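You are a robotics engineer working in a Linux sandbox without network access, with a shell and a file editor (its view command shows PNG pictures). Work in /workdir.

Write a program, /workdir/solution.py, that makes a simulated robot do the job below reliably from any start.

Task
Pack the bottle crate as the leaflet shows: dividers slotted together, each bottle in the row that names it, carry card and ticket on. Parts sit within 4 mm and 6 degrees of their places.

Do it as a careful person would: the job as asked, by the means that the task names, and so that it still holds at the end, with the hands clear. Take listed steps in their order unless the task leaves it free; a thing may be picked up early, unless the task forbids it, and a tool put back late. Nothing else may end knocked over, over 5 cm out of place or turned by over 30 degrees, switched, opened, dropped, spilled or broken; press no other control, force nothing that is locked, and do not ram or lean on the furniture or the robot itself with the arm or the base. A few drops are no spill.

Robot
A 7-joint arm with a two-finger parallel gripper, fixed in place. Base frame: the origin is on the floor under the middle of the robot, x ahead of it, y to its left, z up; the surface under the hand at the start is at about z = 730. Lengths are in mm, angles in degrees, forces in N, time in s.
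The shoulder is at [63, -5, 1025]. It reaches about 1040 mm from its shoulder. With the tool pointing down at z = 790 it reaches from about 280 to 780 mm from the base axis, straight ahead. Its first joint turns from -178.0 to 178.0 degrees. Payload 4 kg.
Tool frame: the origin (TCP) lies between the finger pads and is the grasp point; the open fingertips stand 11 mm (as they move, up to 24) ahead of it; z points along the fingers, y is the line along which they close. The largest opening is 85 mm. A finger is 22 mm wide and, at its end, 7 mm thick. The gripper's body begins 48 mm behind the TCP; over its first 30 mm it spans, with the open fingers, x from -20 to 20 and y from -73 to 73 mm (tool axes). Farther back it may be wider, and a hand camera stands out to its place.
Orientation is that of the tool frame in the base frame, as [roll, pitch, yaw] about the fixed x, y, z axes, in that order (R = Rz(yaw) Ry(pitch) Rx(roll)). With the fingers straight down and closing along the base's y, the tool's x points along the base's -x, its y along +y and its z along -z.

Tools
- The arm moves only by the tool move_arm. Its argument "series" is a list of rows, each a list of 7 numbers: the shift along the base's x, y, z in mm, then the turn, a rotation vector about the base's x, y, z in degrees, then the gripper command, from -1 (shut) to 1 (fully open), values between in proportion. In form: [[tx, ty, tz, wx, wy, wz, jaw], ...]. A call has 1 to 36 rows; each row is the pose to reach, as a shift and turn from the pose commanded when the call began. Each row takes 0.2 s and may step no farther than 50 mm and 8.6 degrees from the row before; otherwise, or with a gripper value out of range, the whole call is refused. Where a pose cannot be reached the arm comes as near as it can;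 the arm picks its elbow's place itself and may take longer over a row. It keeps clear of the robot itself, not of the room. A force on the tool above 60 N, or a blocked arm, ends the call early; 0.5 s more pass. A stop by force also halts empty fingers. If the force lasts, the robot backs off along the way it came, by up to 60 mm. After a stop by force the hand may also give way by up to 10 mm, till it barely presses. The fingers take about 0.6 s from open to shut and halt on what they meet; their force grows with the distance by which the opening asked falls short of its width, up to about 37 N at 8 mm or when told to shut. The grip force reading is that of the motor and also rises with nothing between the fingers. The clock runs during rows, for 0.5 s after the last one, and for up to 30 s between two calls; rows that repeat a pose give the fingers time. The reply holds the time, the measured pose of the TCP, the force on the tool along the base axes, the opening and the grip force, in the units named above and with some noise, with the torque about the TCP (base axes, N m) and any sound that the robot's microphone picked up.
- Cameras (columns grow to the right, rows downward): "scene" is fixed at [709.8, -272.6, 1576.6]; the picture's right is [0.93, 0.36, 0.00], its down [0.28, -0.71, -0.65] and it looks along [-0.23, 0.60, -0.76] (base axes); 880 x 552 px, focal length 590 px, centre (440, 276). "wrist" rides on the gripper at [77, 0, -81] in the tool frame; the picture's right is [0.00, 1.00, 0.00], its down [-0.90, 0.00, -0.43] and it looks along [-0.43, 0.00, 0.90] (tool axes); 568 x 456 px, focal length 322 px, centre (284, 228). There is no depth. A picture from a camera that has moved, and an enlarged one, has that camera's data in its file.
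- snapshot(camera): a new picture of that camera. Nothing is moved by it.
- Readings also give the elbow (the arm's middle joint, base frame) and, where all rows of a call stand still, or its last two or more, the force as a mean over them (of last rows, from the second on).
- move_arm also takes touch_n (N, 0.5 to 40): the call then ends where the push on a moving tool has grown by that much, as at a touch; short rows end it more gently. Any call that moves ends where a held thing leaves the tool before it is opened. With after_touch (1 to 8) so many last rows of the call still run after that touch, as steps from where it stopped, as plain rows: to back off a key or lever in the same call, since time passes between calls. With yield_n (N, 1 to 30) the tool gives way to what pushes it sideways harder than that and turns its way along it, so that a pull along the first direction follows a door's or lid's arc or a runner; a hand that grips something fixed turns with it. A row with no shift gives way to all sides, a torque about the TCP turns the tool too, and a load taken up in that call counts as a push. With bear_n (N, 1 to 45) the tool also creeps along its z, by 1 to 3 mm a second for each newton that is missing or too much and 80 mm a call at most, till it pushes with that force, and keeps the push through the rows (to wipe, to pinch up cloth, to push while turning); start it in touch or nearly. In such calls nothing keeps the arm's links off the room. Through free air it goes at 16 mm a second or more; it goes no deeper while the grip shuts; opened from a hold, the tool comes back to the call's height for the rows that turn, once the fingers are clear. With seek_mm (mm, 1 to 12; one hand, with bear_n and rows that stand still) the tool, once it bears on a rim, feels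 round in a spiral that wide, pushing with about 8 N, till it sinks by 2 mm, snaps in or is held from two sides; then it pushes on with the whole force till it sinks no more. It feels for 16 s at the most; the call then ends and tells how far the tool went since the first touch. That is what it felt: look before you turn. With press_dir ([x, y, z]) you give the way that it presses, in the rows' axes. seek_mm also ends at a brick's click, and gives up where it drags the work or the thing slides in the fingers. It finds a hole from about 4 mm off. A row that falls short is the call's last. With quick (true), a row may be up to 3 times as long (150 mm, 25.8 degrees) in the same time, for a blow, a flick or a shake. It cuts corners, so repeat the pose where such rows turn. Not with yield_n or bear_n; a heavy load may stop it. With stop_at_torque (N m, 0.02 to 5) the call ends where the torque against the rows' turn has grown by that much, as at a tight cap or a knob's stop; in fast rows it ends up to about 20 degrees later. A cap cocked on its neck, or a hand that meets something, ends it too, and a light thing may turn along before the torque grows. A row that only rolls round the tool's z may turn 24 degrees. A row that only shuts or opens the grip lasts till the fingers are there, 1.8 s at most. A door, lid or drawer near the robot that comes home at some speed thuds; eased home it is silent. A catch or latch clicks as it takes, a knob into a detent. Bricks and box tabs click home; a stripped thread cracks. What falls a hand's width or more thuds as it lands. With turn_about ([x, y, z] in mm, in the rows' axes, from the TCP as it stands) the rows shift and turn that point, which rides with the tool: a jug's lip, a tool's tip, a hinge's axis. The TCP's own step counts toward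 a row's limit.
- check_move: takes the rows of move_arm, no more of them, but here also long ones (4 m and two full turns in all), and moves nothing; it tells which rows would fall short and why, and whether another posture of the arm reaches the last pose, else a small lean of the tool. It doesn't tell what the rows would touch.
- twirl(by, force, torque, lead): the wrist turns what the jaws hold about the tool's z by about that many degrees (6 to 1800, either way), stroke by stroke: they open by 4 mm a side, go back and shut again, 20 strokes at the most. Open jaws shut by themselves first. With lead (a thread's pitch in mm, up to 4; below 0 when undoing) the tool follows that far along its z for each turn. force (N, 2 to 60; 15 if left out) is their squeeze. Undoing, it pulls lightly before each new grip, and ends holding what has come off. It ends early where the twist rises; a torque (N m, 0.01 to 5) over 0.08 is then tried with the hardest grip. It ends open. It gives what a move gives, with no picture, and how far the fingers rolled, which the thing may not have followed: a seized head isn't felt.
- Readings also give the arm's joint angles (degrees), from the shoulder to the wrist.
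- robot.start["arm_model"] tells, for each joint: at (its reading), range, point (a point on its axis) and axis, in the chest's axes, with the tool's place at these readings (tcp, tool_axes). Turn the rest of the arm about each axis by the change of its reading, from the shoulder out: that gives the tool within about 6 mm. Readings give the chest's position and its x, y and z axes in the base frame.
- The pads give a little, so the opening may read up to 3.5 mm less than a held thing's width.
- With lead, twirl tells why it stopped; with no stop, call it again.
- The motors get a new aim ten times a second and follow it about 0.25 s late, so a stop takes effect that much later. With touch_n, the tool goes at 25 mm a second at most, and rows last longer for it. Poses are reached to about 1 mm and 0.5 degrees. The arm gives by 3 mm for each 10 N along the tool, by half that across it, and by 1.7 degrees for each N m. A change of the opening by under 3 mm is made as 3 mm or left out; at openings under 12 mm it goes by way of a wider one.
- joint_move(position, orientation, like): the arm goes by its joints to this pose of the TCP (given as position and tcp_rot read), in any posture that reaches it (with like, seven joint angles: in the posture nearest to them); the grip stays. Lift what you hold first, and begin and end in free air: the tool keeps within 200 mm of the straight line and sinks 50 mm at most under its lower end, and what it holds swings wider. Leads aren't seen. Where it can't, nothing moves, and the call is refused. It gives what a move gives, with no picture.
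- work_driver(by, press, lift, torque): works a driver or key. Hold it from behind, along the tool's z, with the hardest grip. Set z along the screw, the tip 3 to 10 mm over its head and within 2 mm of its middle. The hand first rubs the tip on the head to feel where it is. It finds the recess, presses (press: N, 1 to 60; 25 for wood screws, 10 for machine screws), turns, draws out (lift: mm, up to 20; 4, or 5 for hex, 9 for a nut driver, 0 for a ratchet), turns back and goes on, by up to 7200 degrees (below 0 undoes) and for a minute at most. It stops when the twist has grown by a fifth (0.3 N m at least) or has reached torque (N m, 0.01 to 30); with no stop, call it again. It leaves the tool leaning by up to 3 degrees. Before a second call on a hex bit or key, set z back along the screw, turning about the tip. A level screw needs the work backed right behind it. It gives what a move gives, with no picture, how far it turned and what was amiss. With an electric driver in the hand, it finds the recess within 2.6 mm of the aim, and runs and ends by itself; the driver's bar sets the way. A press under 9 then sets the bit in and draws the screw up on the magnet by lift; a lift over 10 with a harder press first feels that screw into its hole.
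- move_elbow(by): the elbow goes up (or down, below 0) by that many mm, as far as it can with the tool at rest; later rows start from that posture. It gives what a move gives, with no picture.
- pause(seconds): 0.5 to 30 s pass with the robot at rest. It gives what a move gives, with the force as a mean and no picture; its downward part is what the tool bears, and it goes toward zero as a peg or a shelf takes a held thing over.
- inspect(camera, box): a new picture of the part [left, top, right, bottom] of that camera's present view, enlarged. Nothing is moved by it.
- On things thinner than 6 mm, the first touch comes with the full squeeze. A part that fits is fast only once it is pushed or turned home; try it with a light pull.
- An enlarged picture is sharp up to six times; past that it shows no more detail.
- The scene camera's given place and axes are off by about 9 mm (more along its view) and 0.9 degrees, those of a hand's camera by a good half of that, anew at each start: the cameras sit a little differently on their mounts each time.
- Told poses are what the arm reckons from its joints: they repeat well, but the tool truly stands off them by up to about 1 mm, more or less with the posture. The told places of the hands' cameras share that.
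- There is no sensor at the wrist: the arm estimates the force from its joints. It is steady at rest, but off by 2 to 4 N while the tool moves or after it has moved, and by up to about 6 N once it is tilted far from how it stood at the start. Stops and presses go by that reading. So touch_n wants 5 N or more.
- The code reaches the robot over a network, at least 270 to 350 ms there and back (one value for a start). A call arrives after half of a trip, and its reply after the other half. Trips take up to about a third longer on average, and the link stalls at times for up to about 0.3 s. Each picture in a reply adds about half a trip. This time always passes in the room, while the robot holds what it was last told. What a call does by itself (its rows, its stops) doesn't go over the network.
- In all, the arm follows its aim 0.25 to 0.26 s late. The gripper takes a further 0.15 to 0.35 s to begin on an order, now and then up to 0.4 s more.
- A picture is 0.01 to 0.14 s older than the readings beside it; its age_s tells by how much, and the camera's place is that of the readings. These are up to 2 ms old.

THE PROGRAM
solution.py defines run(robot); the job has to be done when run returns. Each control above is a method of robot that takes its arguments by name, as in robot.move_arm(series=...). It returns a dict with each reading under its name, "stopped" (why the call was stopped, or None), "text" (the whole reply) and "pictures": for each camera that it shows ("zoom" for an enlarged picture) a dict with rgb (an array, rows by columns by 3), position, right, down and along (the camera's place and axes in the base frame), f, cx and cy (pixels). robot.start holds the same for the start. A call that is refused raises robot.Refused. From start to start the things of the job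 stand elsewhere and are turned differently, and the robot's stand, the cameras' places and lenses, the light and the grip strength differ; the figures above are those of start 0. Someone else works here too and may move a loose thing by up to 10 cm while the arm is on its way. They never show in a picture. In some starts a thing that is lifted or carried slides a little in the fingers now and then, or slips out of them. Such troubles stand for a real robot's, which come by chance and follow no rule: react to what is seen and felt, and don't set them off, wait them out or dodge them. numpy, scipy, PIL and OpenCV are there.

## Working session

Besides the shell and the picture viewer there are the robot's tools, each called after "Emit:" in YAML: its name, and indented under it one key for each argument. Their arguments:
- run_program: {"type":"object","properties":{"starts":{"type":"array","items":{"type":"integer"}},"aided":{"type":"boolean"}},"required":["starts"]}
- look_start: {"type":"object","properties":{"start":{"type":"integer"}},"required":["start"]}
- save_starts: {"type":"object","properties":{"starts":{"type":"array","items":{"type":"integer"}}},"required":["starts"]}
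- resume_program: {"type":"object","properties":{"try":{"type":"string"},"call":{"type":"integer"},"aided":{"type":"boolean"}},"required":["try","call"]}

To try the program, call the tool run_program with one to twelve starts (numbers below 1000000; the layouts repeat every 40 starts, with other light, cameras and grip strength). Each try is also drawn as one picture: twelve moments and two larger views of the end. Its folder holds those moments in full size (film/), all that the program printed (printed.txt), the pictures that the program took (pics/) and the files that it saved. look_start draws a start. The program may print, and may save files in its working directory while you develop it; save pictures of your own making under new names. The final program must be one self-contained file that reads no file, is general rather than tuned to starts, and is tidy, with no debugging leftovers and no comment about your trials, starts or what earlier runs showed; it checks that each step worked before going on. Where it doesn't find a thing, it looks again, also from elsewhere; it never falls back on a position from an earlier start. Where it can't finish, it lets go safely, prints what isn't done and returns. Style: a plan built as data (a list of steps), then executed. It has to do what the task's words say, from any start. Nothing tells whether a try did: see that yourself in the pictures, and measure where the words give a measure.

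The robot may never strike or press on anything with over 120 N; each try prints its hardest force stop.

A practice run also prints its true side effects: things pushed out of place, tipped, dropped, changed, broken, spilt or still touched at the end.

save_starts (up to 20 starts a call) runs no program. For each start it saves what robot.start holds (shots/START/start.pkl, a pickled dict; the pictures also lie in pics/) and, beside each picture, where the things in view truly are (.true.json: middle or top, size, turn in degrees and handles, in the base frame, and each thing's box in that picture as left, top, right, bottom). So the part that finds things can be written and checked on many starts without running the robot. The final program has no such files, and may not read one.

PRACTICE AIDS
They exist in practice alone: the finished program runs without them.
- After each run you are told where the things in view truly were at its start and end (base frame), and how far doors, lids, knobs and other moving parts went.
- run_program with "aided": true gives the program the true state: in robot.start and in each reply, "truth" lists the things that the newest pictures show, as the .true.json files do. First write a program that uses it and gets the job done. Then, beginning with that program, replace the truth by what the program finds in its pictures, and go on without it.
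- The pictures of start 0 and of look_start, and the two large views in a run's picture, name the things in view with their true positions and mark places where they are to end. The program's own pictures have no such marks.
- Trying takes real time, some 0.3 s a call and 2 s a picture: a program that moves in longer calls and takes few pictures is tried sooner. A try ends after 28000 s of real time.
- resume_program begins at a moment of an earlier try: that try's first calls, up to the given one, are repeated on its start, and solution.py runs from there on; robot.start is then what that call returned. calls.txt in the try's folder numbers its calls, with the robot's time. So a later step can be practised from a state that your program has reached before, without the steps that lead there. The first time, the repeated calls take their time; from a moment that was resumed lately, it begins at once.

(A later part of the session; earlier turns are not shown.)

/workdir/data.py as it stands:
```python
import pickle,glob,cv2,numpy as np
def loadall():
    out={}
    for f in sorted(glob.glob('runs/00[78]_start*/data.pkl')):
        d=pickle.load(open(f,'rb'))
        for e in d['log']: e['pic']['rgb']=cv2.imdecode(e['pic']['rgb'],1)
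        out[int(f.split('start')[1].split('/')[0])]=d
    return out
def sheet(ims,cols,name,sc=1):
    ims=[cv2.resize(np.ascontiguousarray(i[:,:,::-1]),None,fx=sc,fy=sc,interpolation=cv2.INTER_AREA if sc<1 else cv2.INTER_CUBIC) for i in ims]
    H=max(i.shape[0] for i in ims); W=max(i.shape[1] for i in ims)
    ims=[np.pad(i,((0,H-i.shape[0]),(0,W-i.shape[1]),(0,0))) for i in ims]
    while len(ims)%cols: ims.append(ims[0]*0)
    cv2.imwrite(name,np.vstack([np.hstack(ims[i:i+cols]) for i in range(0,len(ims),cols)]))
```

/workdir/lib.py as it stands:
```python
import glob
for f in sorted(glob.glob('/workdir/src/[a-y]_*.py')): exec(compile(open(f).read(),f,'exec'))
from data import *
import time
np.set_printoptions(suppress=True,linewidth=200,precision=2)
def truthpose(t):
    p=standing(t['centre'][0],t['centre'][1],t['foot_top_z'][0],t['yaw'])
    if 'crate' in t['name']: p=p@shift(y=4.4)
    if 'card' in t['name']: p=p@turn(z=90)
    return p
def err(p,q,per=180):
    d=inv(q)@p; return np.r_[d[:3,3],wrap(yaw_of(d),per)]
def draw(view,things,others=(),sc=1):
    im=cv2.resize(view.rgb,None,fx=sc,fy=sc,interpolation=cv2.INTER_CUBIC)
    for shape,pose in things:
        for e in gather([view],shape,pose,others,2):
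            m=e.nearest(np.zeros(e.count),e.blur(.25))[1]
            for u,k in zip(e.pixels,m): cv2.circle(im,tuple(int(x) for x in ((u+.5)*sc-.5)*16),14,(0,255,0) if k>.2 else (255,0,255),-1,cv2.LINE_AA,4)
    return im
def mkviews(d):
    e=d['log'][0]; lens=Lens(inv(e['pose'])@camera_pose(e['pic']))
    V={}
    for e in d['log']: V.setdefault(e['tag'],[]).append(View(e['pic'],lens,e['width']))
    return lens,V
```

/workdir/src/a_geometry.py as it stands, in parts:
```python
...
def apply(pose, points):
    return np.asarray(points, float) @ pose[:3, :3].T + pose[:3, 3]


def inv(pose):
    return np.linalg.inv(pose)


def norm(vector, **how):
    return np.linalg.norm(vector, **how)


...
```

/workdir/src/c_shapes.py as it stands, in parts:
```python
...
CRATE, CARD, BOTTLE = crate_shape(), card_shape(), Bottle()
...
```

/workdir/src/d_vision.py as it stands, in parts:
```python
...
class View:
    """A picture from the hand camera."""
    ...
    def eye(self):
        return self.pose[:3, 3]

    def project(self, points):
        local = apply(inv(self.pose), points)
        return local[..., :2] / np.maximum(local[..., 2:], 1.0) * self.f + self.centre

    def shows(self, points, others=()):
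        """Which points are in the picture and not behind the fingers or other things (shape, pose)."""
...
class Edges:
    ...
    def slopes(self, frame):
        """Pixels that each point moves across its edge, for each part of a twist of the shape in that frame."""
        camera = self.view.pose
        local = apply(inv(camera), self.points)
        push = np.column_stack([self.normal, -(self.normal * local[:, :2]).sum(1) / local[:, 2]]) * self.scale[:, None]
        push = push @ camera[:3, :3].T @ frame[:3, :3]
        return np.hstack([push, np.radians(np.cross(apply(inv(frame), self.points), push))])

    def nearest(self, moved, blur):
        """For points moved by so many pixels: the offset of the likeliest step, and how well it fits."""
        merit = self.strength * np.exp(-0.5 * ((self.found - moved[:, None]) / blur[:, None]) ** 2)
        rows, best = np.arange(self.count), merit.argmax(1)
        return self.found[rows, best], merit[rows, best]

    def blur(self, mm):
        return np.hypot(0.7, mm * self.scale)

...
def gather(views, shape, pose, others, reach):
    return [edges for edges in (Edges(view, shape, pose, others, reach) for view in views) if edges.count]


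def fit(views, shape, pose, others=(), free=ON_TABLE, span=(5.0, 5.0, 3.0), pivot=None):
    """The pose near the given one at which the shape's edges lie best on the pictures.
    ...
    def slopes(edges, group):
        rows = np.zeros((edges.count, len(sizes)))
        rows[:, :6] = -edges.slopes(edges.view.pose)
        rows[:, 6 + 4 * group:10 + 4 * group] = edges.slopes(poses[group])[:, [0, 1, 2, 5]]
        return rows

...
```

Emit:
run_program:
  starts: [2,7,8,13,15,10]
  aided: true

```text
start 2: the program ran to its end; ended at 456 s after 236 calls; force stops 0; side effects: none; picture: runs/011_start2/film.png
truly, at the start (base frame, mm): bottle crate middle [325.0, 360.0, 780.0], turned -50.0 degrees; short divider middle [-19.0, 485.0, 767.0], turned -47.0 degrees; short divider middle [5.0, 508.0, 767.0], turned -47.0 degrees; short divider middle [30.0, 531.0, 767.0], turned -47.0 degrees; long divider middle [86.0, 521.0, 767.0], turned -47.0 degrees; long divider middle [111.0, 545.0, 767.0], turned -47.0 degrees; carry card middle [188.0, 617.0, 765.0], turned -47.0 degrees; round ticket middle [101.0, 406.0, 756.0], turned -47.0 degrees; small olive oil bottle middle [601.0, 156.0, 792.0], turned -146.0 degrees; small olive oil bottle middle [548.0, -18.0, 792.0], turned 29.0 degrees; small olive oil bottle middle [598.0, 272.0, 792.0], turned -72.0 degrees; small vinegar bottle middle [544.0, 99.0, 792.0], turned 103.0 degrees; small vinegar bottle middle [428.0, 103.0, 792.0], turned -45.0 degrees; small vinegar bottle middle [718.0, 152.0, 792.0], turned 2.0 degrees; small date syrup bottle middle [605.0, 39.0, 792.0], turned 140.0 degrees; small date syrup bottle middle [661.0, 95.0, 792.0], turned -109.0 degrees
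truly, at the end (base frame, mm): bottle crate middle [324.0, 361.0, 780.0], turned -50.0 degrees; short divider middle [327.0, 364.0, 769.0], turned -140.0 degrees; short divider middle [358.0, 326.0, 769.0], turned -140.0 degrees; short divider middle [294.0, 402.0, 769.0], turned -140.0 degrees; long divider middle [346.0, 380.0, 769.0], turned -50.0 degrees; long divider middle [307.0, 348.0, 769.0], turned -50.0 degrees; carry card middle [327.0, 365.0, 861.0], turned -50.0 degrees; round ticket middle [262.0, 308.0, 756.0], turned -50.0 degrees; small olive oil bottle middle [318.0, 455.0, 794.0], turned -80.0 degrees; small olive oil bottle middle [279.0, 422.0, 794.0], turned 100.0 degrees; small olive oil bottle middle [240.0, 389.0, 794.0], turned -20.0 degrees; small vinegar bottle middle [350.0, 416.0, 794.0], turned 160.0 degrees; small vinegar bottle middle [312.0, 384.0, 794.0], turned 10.0 degrees; small vinegar bottle middle [273.0, 351.0, 794.0], turned 70.0 degrees; small date syrup bottle middle [382.0, 377.0, 794.0], turned -170.0 degrees; small date syrup bottle middle [343.0, 345.0, 794.0], turned -80.0 degrees
bottle:in inhand small olive oil bottle [-0.6 -1.2 -1.4] 0 24.8
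ticket lean -5 7
seat [ -0.4 -98.7  55.6]
ticket:open moved round ticket [256.0, 304.0, 773.0] -50.0 -> [259.0, 307.0, 767.0] -50.0 10
ticket:pushed moved round ticket [259.0, 307.0, 767.0] -50.0 -> [262.0, 308.0, 756.0] -50.0 0
ticket [  0.7 -86.   26. ]

start 7: the program ran to its end; ended at 465 s after 232 calls; force stops 0; side effects: none; picture: runs/011_start7/film.png
truly, at the start (base frame, mm): bottle crate middle [429.0, 176.0, 780.0], turned -90.0 degrees; short divider middle [283.0, 511.0, 767.0], turned -90.0 degrees; short divider middle [317.0, 511.0, 767.0], turned -90.0 degrees; short divider middle [351.0, 510.0, 767.0], turned -90.0 degrees; long divider middle [384.0, 465.0, 767.0], turned -90.0 degrees; long divider middle [418.0, 465.0, 767.0], turned -90.0 degrees; carry card middle [524.0, 464.0, 765.0], turned -90.0 degrees; round ticket middle [316.0, 371.0, 756.0], turned -90.0 degrees; small olive oil bottle middle [485.0, -165.0, 792.0], turned 169.0 degrees; small olive oil bottle middle [325.0, -250.0, 792.0], turned -16.0 degrees; small olive oil bottle middle [565.0, -80.0, 792.0], turned -117.0 degrees; small vinegar bottle middle [405.0, -165.0, 792.0], turned 58.0 degrees; small vinegar bottle middle [325.0, -80.0, 792.0], turned -90.0 degrees; small vinegar bottle middle [565.0, -250.0, 792.0], turned -43.0 degrees; small date syrup bottle middle [405.0, -250.0, 792.0], turned 95.0 degrees; small date syrup bottle middle [485.0, -250.0, 792.0], turned -154.0 degrees
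truly, at the end (base frame, mm): bottle crate middle [429.0, 176.0, 780.0], turned -90.0 degrees; short divider middle [433.0, 176.0, 769.0], turned -180.0 degrees; short divider middle [433.0, 126.0, 769.0], turned -180.0 degrees; short divider middle [434.0, 226.0, 769.0], turned -180.0 degrees; long divider middle [384.0, 465.0, 767.0], turned -90.0 degrees; long divider middle [409.0, 176.0, 769.0], turned -90.0 degrees; carry card middle [433.0, 177.0, 861.0], turned -90.0 degrees; round ticket middle [343.0, 176.0, 770.0], turned -90.0 degrees; small olive oil bottle middle [484.0, 251.0, 794.0], turned -150.0 degrees; small olive oil bottle middle [434.0, 251.0, 794.0], turned 60.0 degrees; small olive oil bottle middle [383.0, 250.0, 794.0], turned -93.0 degrees; small vinegar bottle middle [484.0, 202.0, 794.0], turned 120.0 degrees; small vinegar bottle middle [434.0, 202.0, 794.0], turned -30.0 degrees; small vinegar bottle middle [384.0, 201.0, 794.0], turned -2.0 degrees; small date syrup bottle middle [483.0, 151.0, 794.0], turned 150.0 degrees; small date syrup bottle middle [434.0, 151.0, 794.0], turned -90.0 degrees
long divider lost at lift 3.2 0.0
long divider lost at hover 3.2 0.0
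long divider:hover inhand long divider [ 0.1 -0.5  5. ] 0 2.7
long divider ends at 5.7
long divider:in inhand long divider [-0.3 -0.5  5.2] 0 2.7
bottle:in inhand small olive oil bottle [-0.4  0.6 -1.7] 0 24.3
carry card:lift inhand carry card [-0.   0.   3.6] 0 5.9
carry card:hover inhand carry card [ 0.2 -0.1  4. ] 0 5.9
carry card ends at 3.4
carry card:in inhand carry card [-0.7 -0.8  3.5] 0 5.9
ticket lean -5 6
seat [  0.2 -97.8  53.3]
ticket:open moved round ticket [340.0, 176.0, 770.0] -90.0 -> [342.0, 176.0, 771.0] -90.0 17
ticket:pushed moved round ticket [342.0, 176.0, 771.0] -90.0 -> [343.0, 176.0, 770.0] -90.0 14
ticket:off moved round ticket [343.0, 176.0, 770.0] -90.0 -> [343.0, 176.0, 770.0] -90.0 14
ticket [  0.  -90.4  40. ]

start 8: the program ran to its end; ended at 469 s after 236 calls; force stops 0; side effects: none; picture: runs/011_start8/film.png
truly, at the start (base frame, mm): bottle crate middle [319.0, 431.0, 780.0], turned -67.0 degrees; short divider middle [-33.0, 567.0, 767.0], turned -45.0 degrees; short divider middle [-9.0, 591.0, 767.0], turned -45.0 degrees; short divider middle [14.0, 615.0, 767.0], turned -45.0 degrees; long divider middle [70.0, 608.0, 767.0], turned -45.0 degrees; long divider middle [94.0, 632.0, 767.0], turned -45.0 degrees; carry card middle [168.0, 708.0, 765.0], turned -45.0 degrees; round ticket middle [90.0, 493.0, 756.0], turned -45.0 degrees; small olive oil bottle middle [566.0, 262.0, 792.0], turned -146.0 degrees; small olive oil bottle middle [513.0, 89.0, 792.0], turned 29.0 degrees; small olive oil bottle middle [562.0, 379.0, 792.0], turned -72.0 degrees; small vinegar bottle middle [509.0, 205.0, 792.0], turned 103.0 degrees; small vinegar bottle middle [392.0, 209.0, 792.0], turned -45.0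 degrees; small vinegar bottle middle [682.0, 258.0, 792.0], turned 2.0 degrees; small date syrup bottle middle [569.0, 145.0, 792.0], turned 140.0 degrees; small date syrup bottle middle [626.0, 202.0, 792.0], turned -109.0 degrees
truly, at the end (base frame, mm): bottle crate middle [319.0, 431.0, 780.0], turned -67.0 degrees; short divider middle [324.0, 433.0, 769.0], turned -157.0 degrees; short divider middle [343.0, 387.0, 769.0], turned -157.0 degrees; short divider middle [304.0, 479.0, 769.0], turned -157.0 degrees; long divider middle [347.0, 442.0, 769.0], turned -67.0 degrees; long divider middle [300.0, 423.0, 769.0], turned -67.0 degrees; carry card middle [324.0, 433.0, 861.0], turned -67.0 degrees; round ticket middle [240.0, 397.0, 770.0], turned -67.0 degrees; small olive oil bottle middle [339.0, 522.0, 794.0], turned -127.0 degrees; small olive oil bottle middle [293.0, 501.0, 794.0], turned 83.0 degrees; small olive oil bottle middle [248.0, 483.0, 794.0], turned -37.0 degrees; small vinegar bottle middle [359.0, 476.0, 794.0], turned 143.0 degrees; small vinegar bottle middle [314.0, 456.0, 794.0], turned -37.0 degrees; small vinegar bottle middle [268.0, 436.0, 794.0], turned 23.0 degrees; small date syrup bottle middle [378.0, 429.0, 794.0], turned 173.0 degrees; small date syrup bottle middle [333.0, 409.0, 794.0], turned -67.0 degrees
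ticket lean 0 1
seat [  0.3 -98.1  53.6]
ticket:open moved round ticket [238.0, 396.0, 771.0] -67.0 -> [239.0, 396.0, 771.0] -67.0 18
ticket:pushed moved round ticket [239.0, 396.0, 771.0] -67.0 -> [240.0, 397.0, 770.0] -67.0 15
ticket:off moved round ticket [240.0, 397.0, 770.0] -67.0 -> [240.0, 397.0, 770.0] -67.0 15
ticket [  0.4 -90.4  40. ]

start 13: the program ran to its end; ended at 482 s after 241 calls; force stops 0; side effects: none; picture: runs/011_start13/film.png
truly, at the start (base frame, mm): bottle crate middle [343.0, 345.0, 780.0], turned -32.0 degrees; short divider middle [2.0, 483.0, 767.0], turned -45.0 degrees; short divider middle [26.0, 507.0, 767.0], turned -45.0 degrees; short divider middle [50.0, 531.0, 767.0], turned -45.0 degrees; long divider middle [106.0, 523.0, 767.0], turned -45.0 degrees; long divider middle [130.0, 547.0, 767.0], turned -45.0 degrees; carry card middle [205.0, 622.0, 765.0], turned -45.0 degrees; round ticket middle [125.0, 408.0, 756.0], turned -45.0 degrees; small olive oil bottle middle [601.0, 156.0, 792.0], turned -146.0 degrees; small olive oil bottle middle [548.0, -17.0, 792.0], turned 29.0 degrees; small olive oil bottle middle [597.0, 272.0, 792.0], turned -72.0 degrees; small vinegar bottle middle [544.0, 99.0, 792.0], turned 103.0 degrees; small vinegar bottle middle [428.0, 103.0, 792.0], turned -45.0 degrees; small vinegar bottle middle [718.0, 152.0, 792.0], turned 2.0 degrees; small date syrup bottle middle [605.0, 39.0, 792.0], turned 140.0 degrees; small date syrup bottle middle [661.0, 96.0, 792.0], turned -109.0 degrees
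truly, at the end (base frame, mm): bottle crate middle [346.0, 342.0, 780.0], turned -32.0 degrees; short divider middle [349.0, 346.0, 769.0], turned -122.0 degrees; short divider middle [392.0, 319.0, 769.0], turned -122.0 degrees; short divider middle [307.0, 372.0, 769.0], turned -122.0 degrees; long divider middle [362.0, 367.0, 769.0], turned 148.0 degrees; long divider middle [336.0, 325.0, 769.0], turned 148.0 degrees; carry card middle [349.0, 346.0, 861.0], turned -32.0 degrees; round ticket middle [304.0, 273.0, 756.0], turned 148.0 degrees; small olive oil bottle middle [312.0, 427.0, 794.0], turned -92.0 degrees; small olive oil bottle middle [286.0, 385.0, 794.0], turned 88.0 degrees; small olive oil bottle middle [258.0, 343.0, 794.0], turned -32.0 degrees; small vinegar bottle middle [353.0, 402.0, 794.0], turned 148.0 degrees; small vinegar bottle middle [328.0, 359.0, 794.0], turned -2.0 degrees; small vinegar bottle middle [301.0, 316.0, 794.0], turned 58.0 degrees; small date syrup bottle middle [396.0, 374.0, 794.0], turned -152.0 degrees; small date syrup bottle middle [370.0, 332.0, 794.0], turned -62.0 degrees
carry card:look moved long divider [336.0, 325.0, 769.0] 148.0 -> [362.0, 367.0, 769.0] 148.0 0
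carry card:look moved long divider [362.0, 367.0, 769.0] 148.0 -> [336.0, 325.0, 769.0] 148.0 0
carry card:lift moved long divider [336.0, 325.0, 769.0] 148.0 -> [362.0, 367.0, 769.0] 148.0 0
carry card:lift moved long divider [362.0, 367.0, 769.0] 148.0 -> [336.0, 325.0, 769.0] 148.0 0
carry card:hover moved long divider [336.0, 325.0, 769.0] 148.0 -> [362.0, 367.0, 769.0] 148.0 0
carry card:hover moved long divider [362.0, 367.0, 769.0] 148.0 -> [336.0, 325.0, 769.0] 148.0 0
carry card:in moved long divider [336.0, 325.0, 769.0] 148.0 -> [362.0, 367.0, 769.0] 148.0 0
carry card:in moved long divider [362.0, 367.0, 769.0] 148.0 -> [336.0, 325.0, 769.0] 148.0 0
ticket:look moved long divider [336.0, 325.0, 769.0] 148.0 -> [362.0, 367.0, 769.0] 148.0 0
ticket:look moved long divider [362.0, 367.0, 769.0] 148.0 -> [336.0, 325.0, 769.0] 148.0 0
ticket:lift moved long divider [336.0, 325.0, 769.0] 148.0 -> [362.0, 367.0, 769.0] 148.0 0
ticket:lift moved long divider [362.0, 367.0, 769.0] 148.0 -> [336.0, 325.0, 769.0] 148.0 0
ticket:hover moved long divider [336.0, 325.0, 769.0] 148.0 -> [362.0, 367.0, 769.0] 148.0 0
ticket:hover moved long divider [362.0, 367.0, 769.0] 148.0 -> [336.0, 325.0, 769.0] 148.0 0
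ticket lean -10 12
ticket:near moved long divider [336.0, 325.0, 769.0] 148.0 -> [362.0, 367.0, 769.0] 148.0 0
ticket:near moved long divider [362.0, 367.0, 769.0] 148.0 -> [336.0, 325.0, 769.0] 148.0 0
seat [  0.5 -97.7  55.8]
ticket:seat moved long divider [336.0, 325.0, 769.0] 148.0 -> [362.0, 367.0, 769.0] 148.0 0
ticket:seat moved long divider [362.0, 367.0, 769.0] 148.0 -> [336.0, 325.0, 769.0] 148.0 0
ticket:open moved long divider [336.0, 325.0, 769.0] 148.0 -> [362.0, 367.0, 769.0] 148.0 0
ticket:open moved long divider [362.0, 367.0, 769.0] 148.0 -> [336.0, 325.0, 769.0] 148.0 0
ticket:open moved round ticket [300.0, 267.0, 771.0] 148.0 -> [300.0, 268.0, 771.0] 148.0 17
ticket:pushed moved long divider [336.0, 325.0, 769.0] 148.0 -> [362.0, 367.0, 769.0] 148.0 0
ticket:pushed moved long divider [362.0, 367.0, 769.0] 148.0 -> [336.0, 325.0, 769.0] 148.0 0
ticket:pushed moved round ticket [300.0, 268.0, 771.0] 148.0 -> [304.0, 273.0, 756.0] 148.0 0
ticket:off moved long divider [336.0, 325.0, 769.0] 148.0 -> [362.0, 367.0, 769.0] 148.0 0
ticket:off moved long divider [362.0, 367.0, 769.0] 148.0 -> [336.0, 325.0, 769.0] 148.0 0
ticket [  0.9 -85.2  26. ]

start 15: the program ran to its end; ended at 476 s after 241 calls; force stops 0; side effects: none; picture: runs/011_start15/film.png
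truly, at the start (base frame, mm): bottle crate middle [430.0, -23.0, 780.0], turned -83.0 degrees; short divider middle [274.0, 378.0, 767.0], turned -91.0 degrees; short divider middle [308.0, 377.0, 767.0], turned -91.0 degrees; short divider middle [342.0, 377.0, 767.0], turned -91.0 degrees; long divider middle [376.0, 331.0, 767.0], turned -91.0 degrees; long divider middle [410.0, 331.0, 767.0], turned -91.0 degrees; carry card middle [516.0, 329.0, 765.0], turned -91.0 degrees; round ticket middle [306.0, 237.0, 756.0], turned -91.0 degrees; small olive oil bottle middle [485.0, -315.0, 792.0], turned 169.0 degrees; small olive oil bottle middle [325.0, -400.0, 792.0], turned -16.0 degrees; small olive oil bottle middle [565.0, -230.0, 792.0], turned -117.0 degrees; small vinegar bottle middle [405.0, -315.0, 792.0], turned 58.0 degrees; small vinegar bottle middle [325.0, -230.0, 792.0], turned -90.0 degrees; small vinegar bottle middle [565.0, -400.0, 792.0], turned -43.0 degrees; small date syrup bottle middle [405.0, -400.0, 792.0], turned 95.0 degrees; small date syrup bottle middle [485.0, -400.0, 792.0], turned -154.0 degrees
truly, at the end (base frame, mm): bottle crate middle [431.0, -23.0, 780.0], turned -83.0 degrees; short divider middle [435.0, -22.0, 769.0], turned -173.0 degrees; short divider middle [443.0, -72.0, 769.0], turned -173.0 degrees; short divider middle [430.0, 27.0, 769.0], turned -173.0 degrees; long divider middle [461.0, -19.0, 769.0], turned 97.0 degrees; long divider middle [411.0, -25.0, 769.0], turned 97.0 degrees; carry card middle [436.0, -22.0, 861.0], turned -83.0 degrees; round ticket middle [350.0, -33.0, 756.0], turned 97.0 degrees; small olive oil bottle middle [476.0, 58.0, 794.0], turned -143.0 degrees; small olive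 oil bottle middle [426.0, 52.0, 794.0], turned 37.0 degrees; small olive oil bottle middle [376.0, 46.0, 794.0], turned -83.0 degrees; small vinegar bottle middle [482.0, 9.0, 794.0], turned 97.0 degrees; small vinegar bottle middle [432.0, 3.0, 794.0], turned -53.0 degrees; small vinegar bottle middle [383.0, -4.0, 794.0], turned 7.0 degrees; small date syrup bottle middle [489.0, -42.0, 794.0], turned 157.0 degrees; small date syrup bottle middle [438.0, -47.0, 794.0], turned -113.0 degrees
ticket lean -25 26
seat [ -0.4 -98.6  56.3]
ticket:open moved round ticket [343.0, -33.0, 774.0] 97.0 -> [346.0, -33.0, 768.0] 97.0 13
ticket:pushed moved round ticket [346.0, -33.0, 768.0] 97.0 -> [350.0, -33.0, 756.0] 97.0 0
ticket [  0.1 -86.   26. ]

start 10: the program ran to its end; ended at 456 s after 236 calls; force stops 0; side effects: none; picture: runs/011_start10/film.png
truly, at the start (base frame, mm): bottle crate middle [330.0, 507.0, 780.0], turned -48.0 degrees; short divider middle [-70.0, 662.0, 767.0], turned -45.0 degrees; short divider middle [-45.0, 686.0, 767.0], turned -45.0 degrees; short divider middle [-21.0, 710.0, 767.0], turned -45.0 degrees; long divider middle [35.0, 702.0, 767.0], turned -45.0 degrees; long divider middle [59.0, 726.0, 767.0], turned -45.0 degrees; carry card middle [134.0, 801.0, 765.0], turned -45.0 degrees; round ticket middle [53.0, 587.0, 756.0], turned -45.0 degrees; small olive oil bottle middle [566.0, 333.0, 792.0], turned -146.0 degrees; small olive oil bottle middle [513.0, 159.0, 792.0], turned 29.0 degrees; small olive oil bottle middle [562.0, 449.0, 792.0], turned -72.0 degrees; small vinegar bottle middle [509.0, 276.0, 792.0], turned 103.0 degrees; small vinegar bottle middle [392.0, 279.0, 792.0], turned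 -45.0 degrees; small vinegar bottle middle [682.0, 329.0, 792.0], turned 2.0 degrees; small date syrup bottle middle [569.0, 216.0, 792.0], turned 140.0 degrees; small date syrup bottle middle [626.0, 272.0, 792.0], turned -109.0 degrees
truly, at the end (base frame, mm): bottle crate middle [329.0, 507.0, 780.0], turned -48.0 degrees; short divider middle [332.0, 510.0, 769.0], turned -138.0 degrees; short divider middle [366.0, 473.0, 769.0], turned -138.0 degrees; short divider middle [299.0, 547.0, 769.0], turned -138.0 degrees; long divider middle [351.0, 527.0, 769.0], turned -48.0 degrees; long divider middle [314.0, 493.0, 769.0], turned -48.0 degrees; carry card middle [333.0, 510.0, 861.0], turned -48.0 degrees; round ticket middle [269.0, 452.0, 756.0], turned -48.0 degrees; small olive oil bottle middle [319.0, 599.0, 794.0], turned -108.0 degrees; small olive oil bottle middle [281.0, 566.0, 794.0], turned 72.0 degrees; small olive oil bottle middle [246.0, 533.0, 794.0], turned -48.0 degrees; small vinegar bottle middle [352.0, 562.0, 794.0], turned 132.0 degrees; small vinegar bottle middle [316.0, 529.0, 794.0], turned -18.0 degrees; small vinegar bottle middle [278.0, 496.0, 794.0], turned 41.0 degrees; small date syrup bottle middle [386.0, 525.0, 794.0], turned -168.0 degrees; small date syrup bottle middle [348.0, 492.0, 794.0], turned -48.0 degrees
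ticket lean 0 2
seat [ -0.6 -97.6  53.7]
ticket:open moved round ticket [263.0, 448.0, 770.0] -48.0 -> [264.0, 449.0, 770.0] -48.0 18
ticket:pushed moved round ticket [264.0, 449.0, 770.0] -48.0 -> [269.0, 452.0, 756.0] -48.0 0
ticket [  0.7 -85.8  26. ]
```

```bash
cd /workdir && cat >> data.py <<'E'
def load(f):
    d=pickle.load(open(f,'rb'))
    for e in d['log']: e['pic']['rgb']=cv2.imdecode(e['pic']['rgb'],1)
    return d
E
cat > t4.py <<'E'
from lib import *
errs=pickle.load(open('tmp/errs.pkl','rb'))
# unwrap the bottle profile: for side views, resample picture in the plane through the axis facing the camera
ims=[]
for s in (2,8,10,15):
    d=load(f'runs/011_start{s}/data.pkl'); lens,V=mkviews(d); lens.error=errs[s]
    c=[]
    for e in d['log']:
        if e['tag'] not in('bottle:look','survey','bottle:lift'): continue
        v=View(e['pic'],lens,e['width'])
        for t in e['truth']:
            if 'small' in t['name'] and t['foot_top_z'][0]==734:
                p=truthpose(t); eye=apply(inv(p),v.eye)
                others=[(BOTTLE,truthpose(u)) for u in e['truth'] if 'small' in u['name'] and u is not t]
                if v.shows(apply(p,[[0,0,0],[0,0,130],[25,0,50],[-25,0,50],[0,25,50],[0,-25,50]]),others).all(): c.append((norm(eye[:2])/(eye[2]-60),v,p,t['name']))
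    c.sort(key=lambda x:-x[0]); seen=set()
    for k,v,p,n in c:
        if n in seen or len(seen)>1: continue
        seen.add(n); f=fit([v],BOTTLE,p,free=(0,1),span=(3,3)); u=v.project(apply(p,[0,0,60])).astype(int)
        im=draw(v,[(BOTTLE,f.pose)],sc=4); im=np.pad(im,((300,300),(300,300),(0,0)))
        ims.append(im[u[1]*4+300-190:u[1]*4+300+190,u[0]*4+300-230:u[0]*4+300+230]); print(s,n,round(k,2),f.support,err(f.pose,p))
sheet(ims,3,'tmp/a.png')
E
python t4.py
```

```text
2 small date syrup bottle 0.92 0.8556701030927835 [ 0.28 -1.05  0.    0.  ]
2 small vinegar bottle 0.78 0.9484536082474226 [ 0.6  -0.66  0.    0.  ]
8 small vinegar bottle 0.77 0.9787234042553191 [0.21 1.42 0.   0.  ]
8 small date syrup bottle 0.62 0.9148936170212766 [ 0.58 -0.96  0.    0.  ]
10 small vinegar bottle 0.81 0.9587628865979382 [-0.47  0.53  0.    0.  ]
10 small date syrup bottle 0.77 0.9367088607594937 [ 0.06 -1.88  0.    0.  ]
15 small vinegar bottle 0.76 0.9175257731958762 [0.03 0.22 0.   0.  ]
15 small date syrup bottle 0.71 0.9148936170212766 [ 0.34 -0.04  0.    0.  ]
```

View /workdir/tmp/a.png

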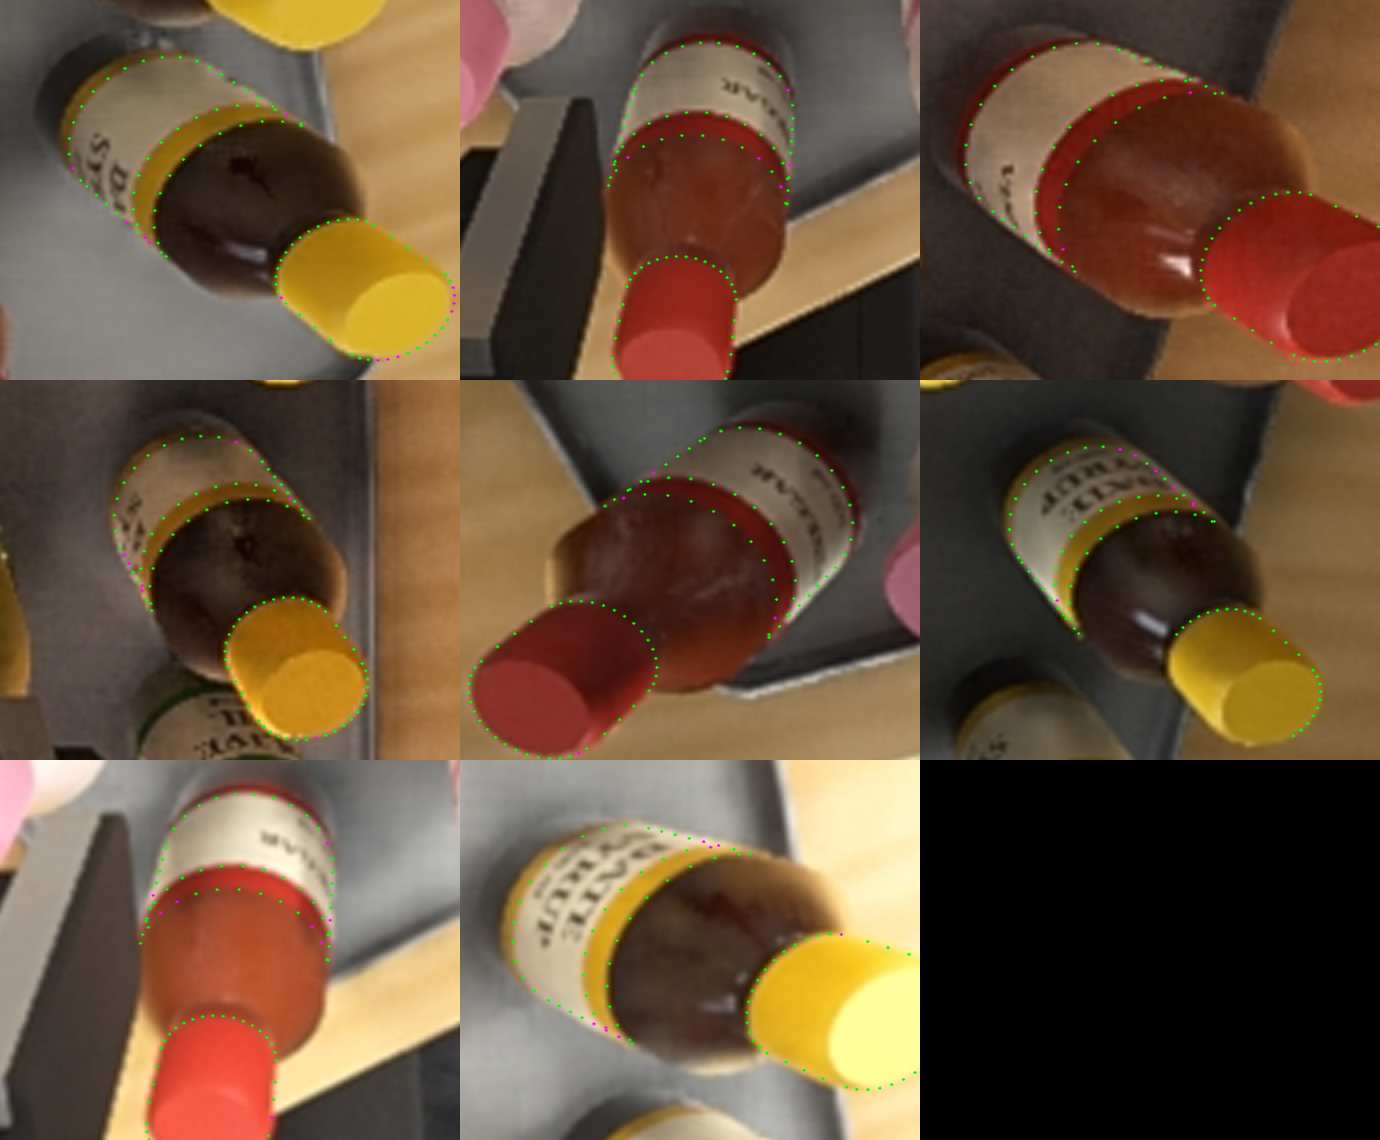

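```bash
cd /workdir && cat > t5.py <<'E'
from lib import *
errs=pickle.load(open('tmp/errs.pkl','rb'))
R={}
for s in (2,7,8,10,13,15):
    d=load(f'runs/011_start{s}/data.pkl'); lens,V=mkviews(d); lens.error=errs[s]
    for e in d['log']:
        if e['tag'] not in('bottle:look','survey'): continue
        v=View(e['pic'],lens,e['width'])
        for t in e['truth']:
            if 'small' in t['name'] and t['foot_top_z'][0]==734:
                p=truthpose(t)
                others=[(BOTTLE,truthpose(u)) for u in e['truth'] if 'small' in u['name'] and u is not t]
                for E in gather([v],BOTTLE,p,others,3):
                    off,m=E.nearest(np.zeros(E.count),E.blur(1.2))
                    sl=E.slopes(p); L=E.local; r=norm(L[:,:2],axis=1)
                    dr=(sl[:,0]*L[:,0]+sl[:,1]*L[:,1])/r
                    for i in range(E.count):
                        if m[i]>.3:
                            key=(round(r[i],1),L[i,2]) if L[i,2] in(24,56.5,66,97,116) else (round(r[i],1),'side')
                            R.setdefault((s,)+key,[]).append((dr[i],sl[i,2],off[i]))
                            R.setdefault((99,)+key,[]).append((dr[i],sl[i,2],off[i]))
for k in sorted(R,key=lambda k:(str(k[1:]),k[0])):
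    A=np.array(R[k]); x=least_squares(lambda x:np.r_[A[:,:2]@x-A[:,2],.01*x],[0,0],loss='soft_l1',f_scale=.5).x
    print(k,len(A),x)
E
python t5.py
```

```text
(2, np.float64(11.8), np.float64(116.0)) 561 [ 0.45 -2.01]
(7, np.float64(11.8), np.float64(116.0)) 558 [ 0.2  -1.17]
(8, np.float64(11.8), np.float64(116.0)) 541 [ 0.51 -1.37]
(10, np.float64(11.8), np.float64(116.0)) 551 [ 0.51 -1.09]
(13, np.float64(11.8), np.float64(116.0)) 501 [ 0.33 -1.04]
(15, np.float64(11.8), np.float64(116.0)) 451 [ 0.36 -2.17]
(99, np.float64(11.8), np.float64(116.0)) 3163 [ 0.39 -1.46]
(2, np.float64(12.1), 'side') 188 [0.4 0. ]
(7, np.float64(12.1), 'side') 188 [0.18 0.  ]
(8, np.float64(12.1), 'side') 174 [0.18 0.  ]
(10, np.float64(12.1), 'side') 165 [0.25 0.  ]
(13, np.float64(12.1), 'side') 165 [0.28 0.  ]
(15, np.float64(12.1), 'side') 156 [0.35 0.  ]
(99, np.float64(12.1), 'side') 1036 [0.28 0.  ]
(2, np.float64(12.1), np.float64(97.0)) 548 [ 0.22 -0.14]
(7, np.float64(12.1), np.float64(97.0)) 558 [0.42 0.54]
(8, np.float64(12.1), np.float64(97.0)) 537 [0.09 0.29]
(10, np.float64(12.1), np.float64(97.0)) 497 [0.32 1.06]
(13, np.float64(12.1), np.float64(97.0)) 544 [0.33 0.75]
(15, np.float64(12.1), np.float64(97.0)) 513 [0.57 0.79]
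(99, np.float64(12.1), np.float64(97.0)) 3197 [0.32 0.51]
(2, np.float64(21.7), 'side') 556 [0.07 0.  ]
(7, np.float64(21.7), 'side') 539 [0.14 0.  ]
(8, np.float64(21.7), 'side') 521 [0.13 0.  ]
(10, np.float64(21.7), 'side') 479 [0.12 0.  ]
(13, np.float64(21.7), 'side') 560 [0.01 0.  ]
(15, np.float64(21.7), 'side') 560 [-0.03  0.  ]
(99, np.float64(21.7), 'side') 3215 [ 0.07 -0.  ]
(2, np.float64(21.7), np.float64(24.0)) 416 [0.46 0.35]
(7, np.float64(21.7), np.float64(24.0)) 374 [0.65 0.7 ]
(8, np.float64(21.7), np.float64(24.0)) 385 [0.57 1.49]
(10, np.float64(21.7), np.float64(24.0)) 363 [0.58 1.71]
(13, np.float64(21.7), np.float64(24.0)) 407 [0.74 1.73]
(15, np.float64(21.7), np.float64(24.0)) 404 [0.87 1.45]
(99, np.float64(21.7), np.float64(24.0)) 2349 [0.65 1.25]
(2, np.float64(21.7), np.float64(56.5)) 423 [-0.22 -1.39]
(7, np.float64(21.7), np.float64(56.5)) 399 [ 0.12 -0.49]
(8, np.float64(21.7), np.float64(56.5)) 390 [-0.13 -0.37]
(10, np.float64(21.7), np.float64(56.5)) 362 [-0.15  0.06]
(13, np.float64(21.7), np.float64(56.5)) 395 [-0.37 -0.08]
(15, np.float64(21.7), np.float64(56.5)) 417 [-0.17 -0.25]
(99, np.float64(21.7), np.float64(56.5)) 2386 [-0.16 -0.42]
(2, np.float64(21.7), np.float64(66.0)) 360 [ 0.27 -0.95]
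(7, np.float64(21.7), np.float64(66.0)) 333 [ 0.43 -0.37]
(8, np.float64(21.7), np.float64(66.0)) 352 [ 0.39 -0.06]
(10, np.float64(21.7), np.float64(66.0)) 326 [0.54 0.75]
(13, np.float64(21.7), np.float64(66.0)) 363 [0.22 0.08]
(15, np.float64(21.7), np.float64(66.0)) 334 [0.45 0.01]
(99, np.float64(21.7), np.float64(66.0)) 2068 [ 0.38 -0.07]
```

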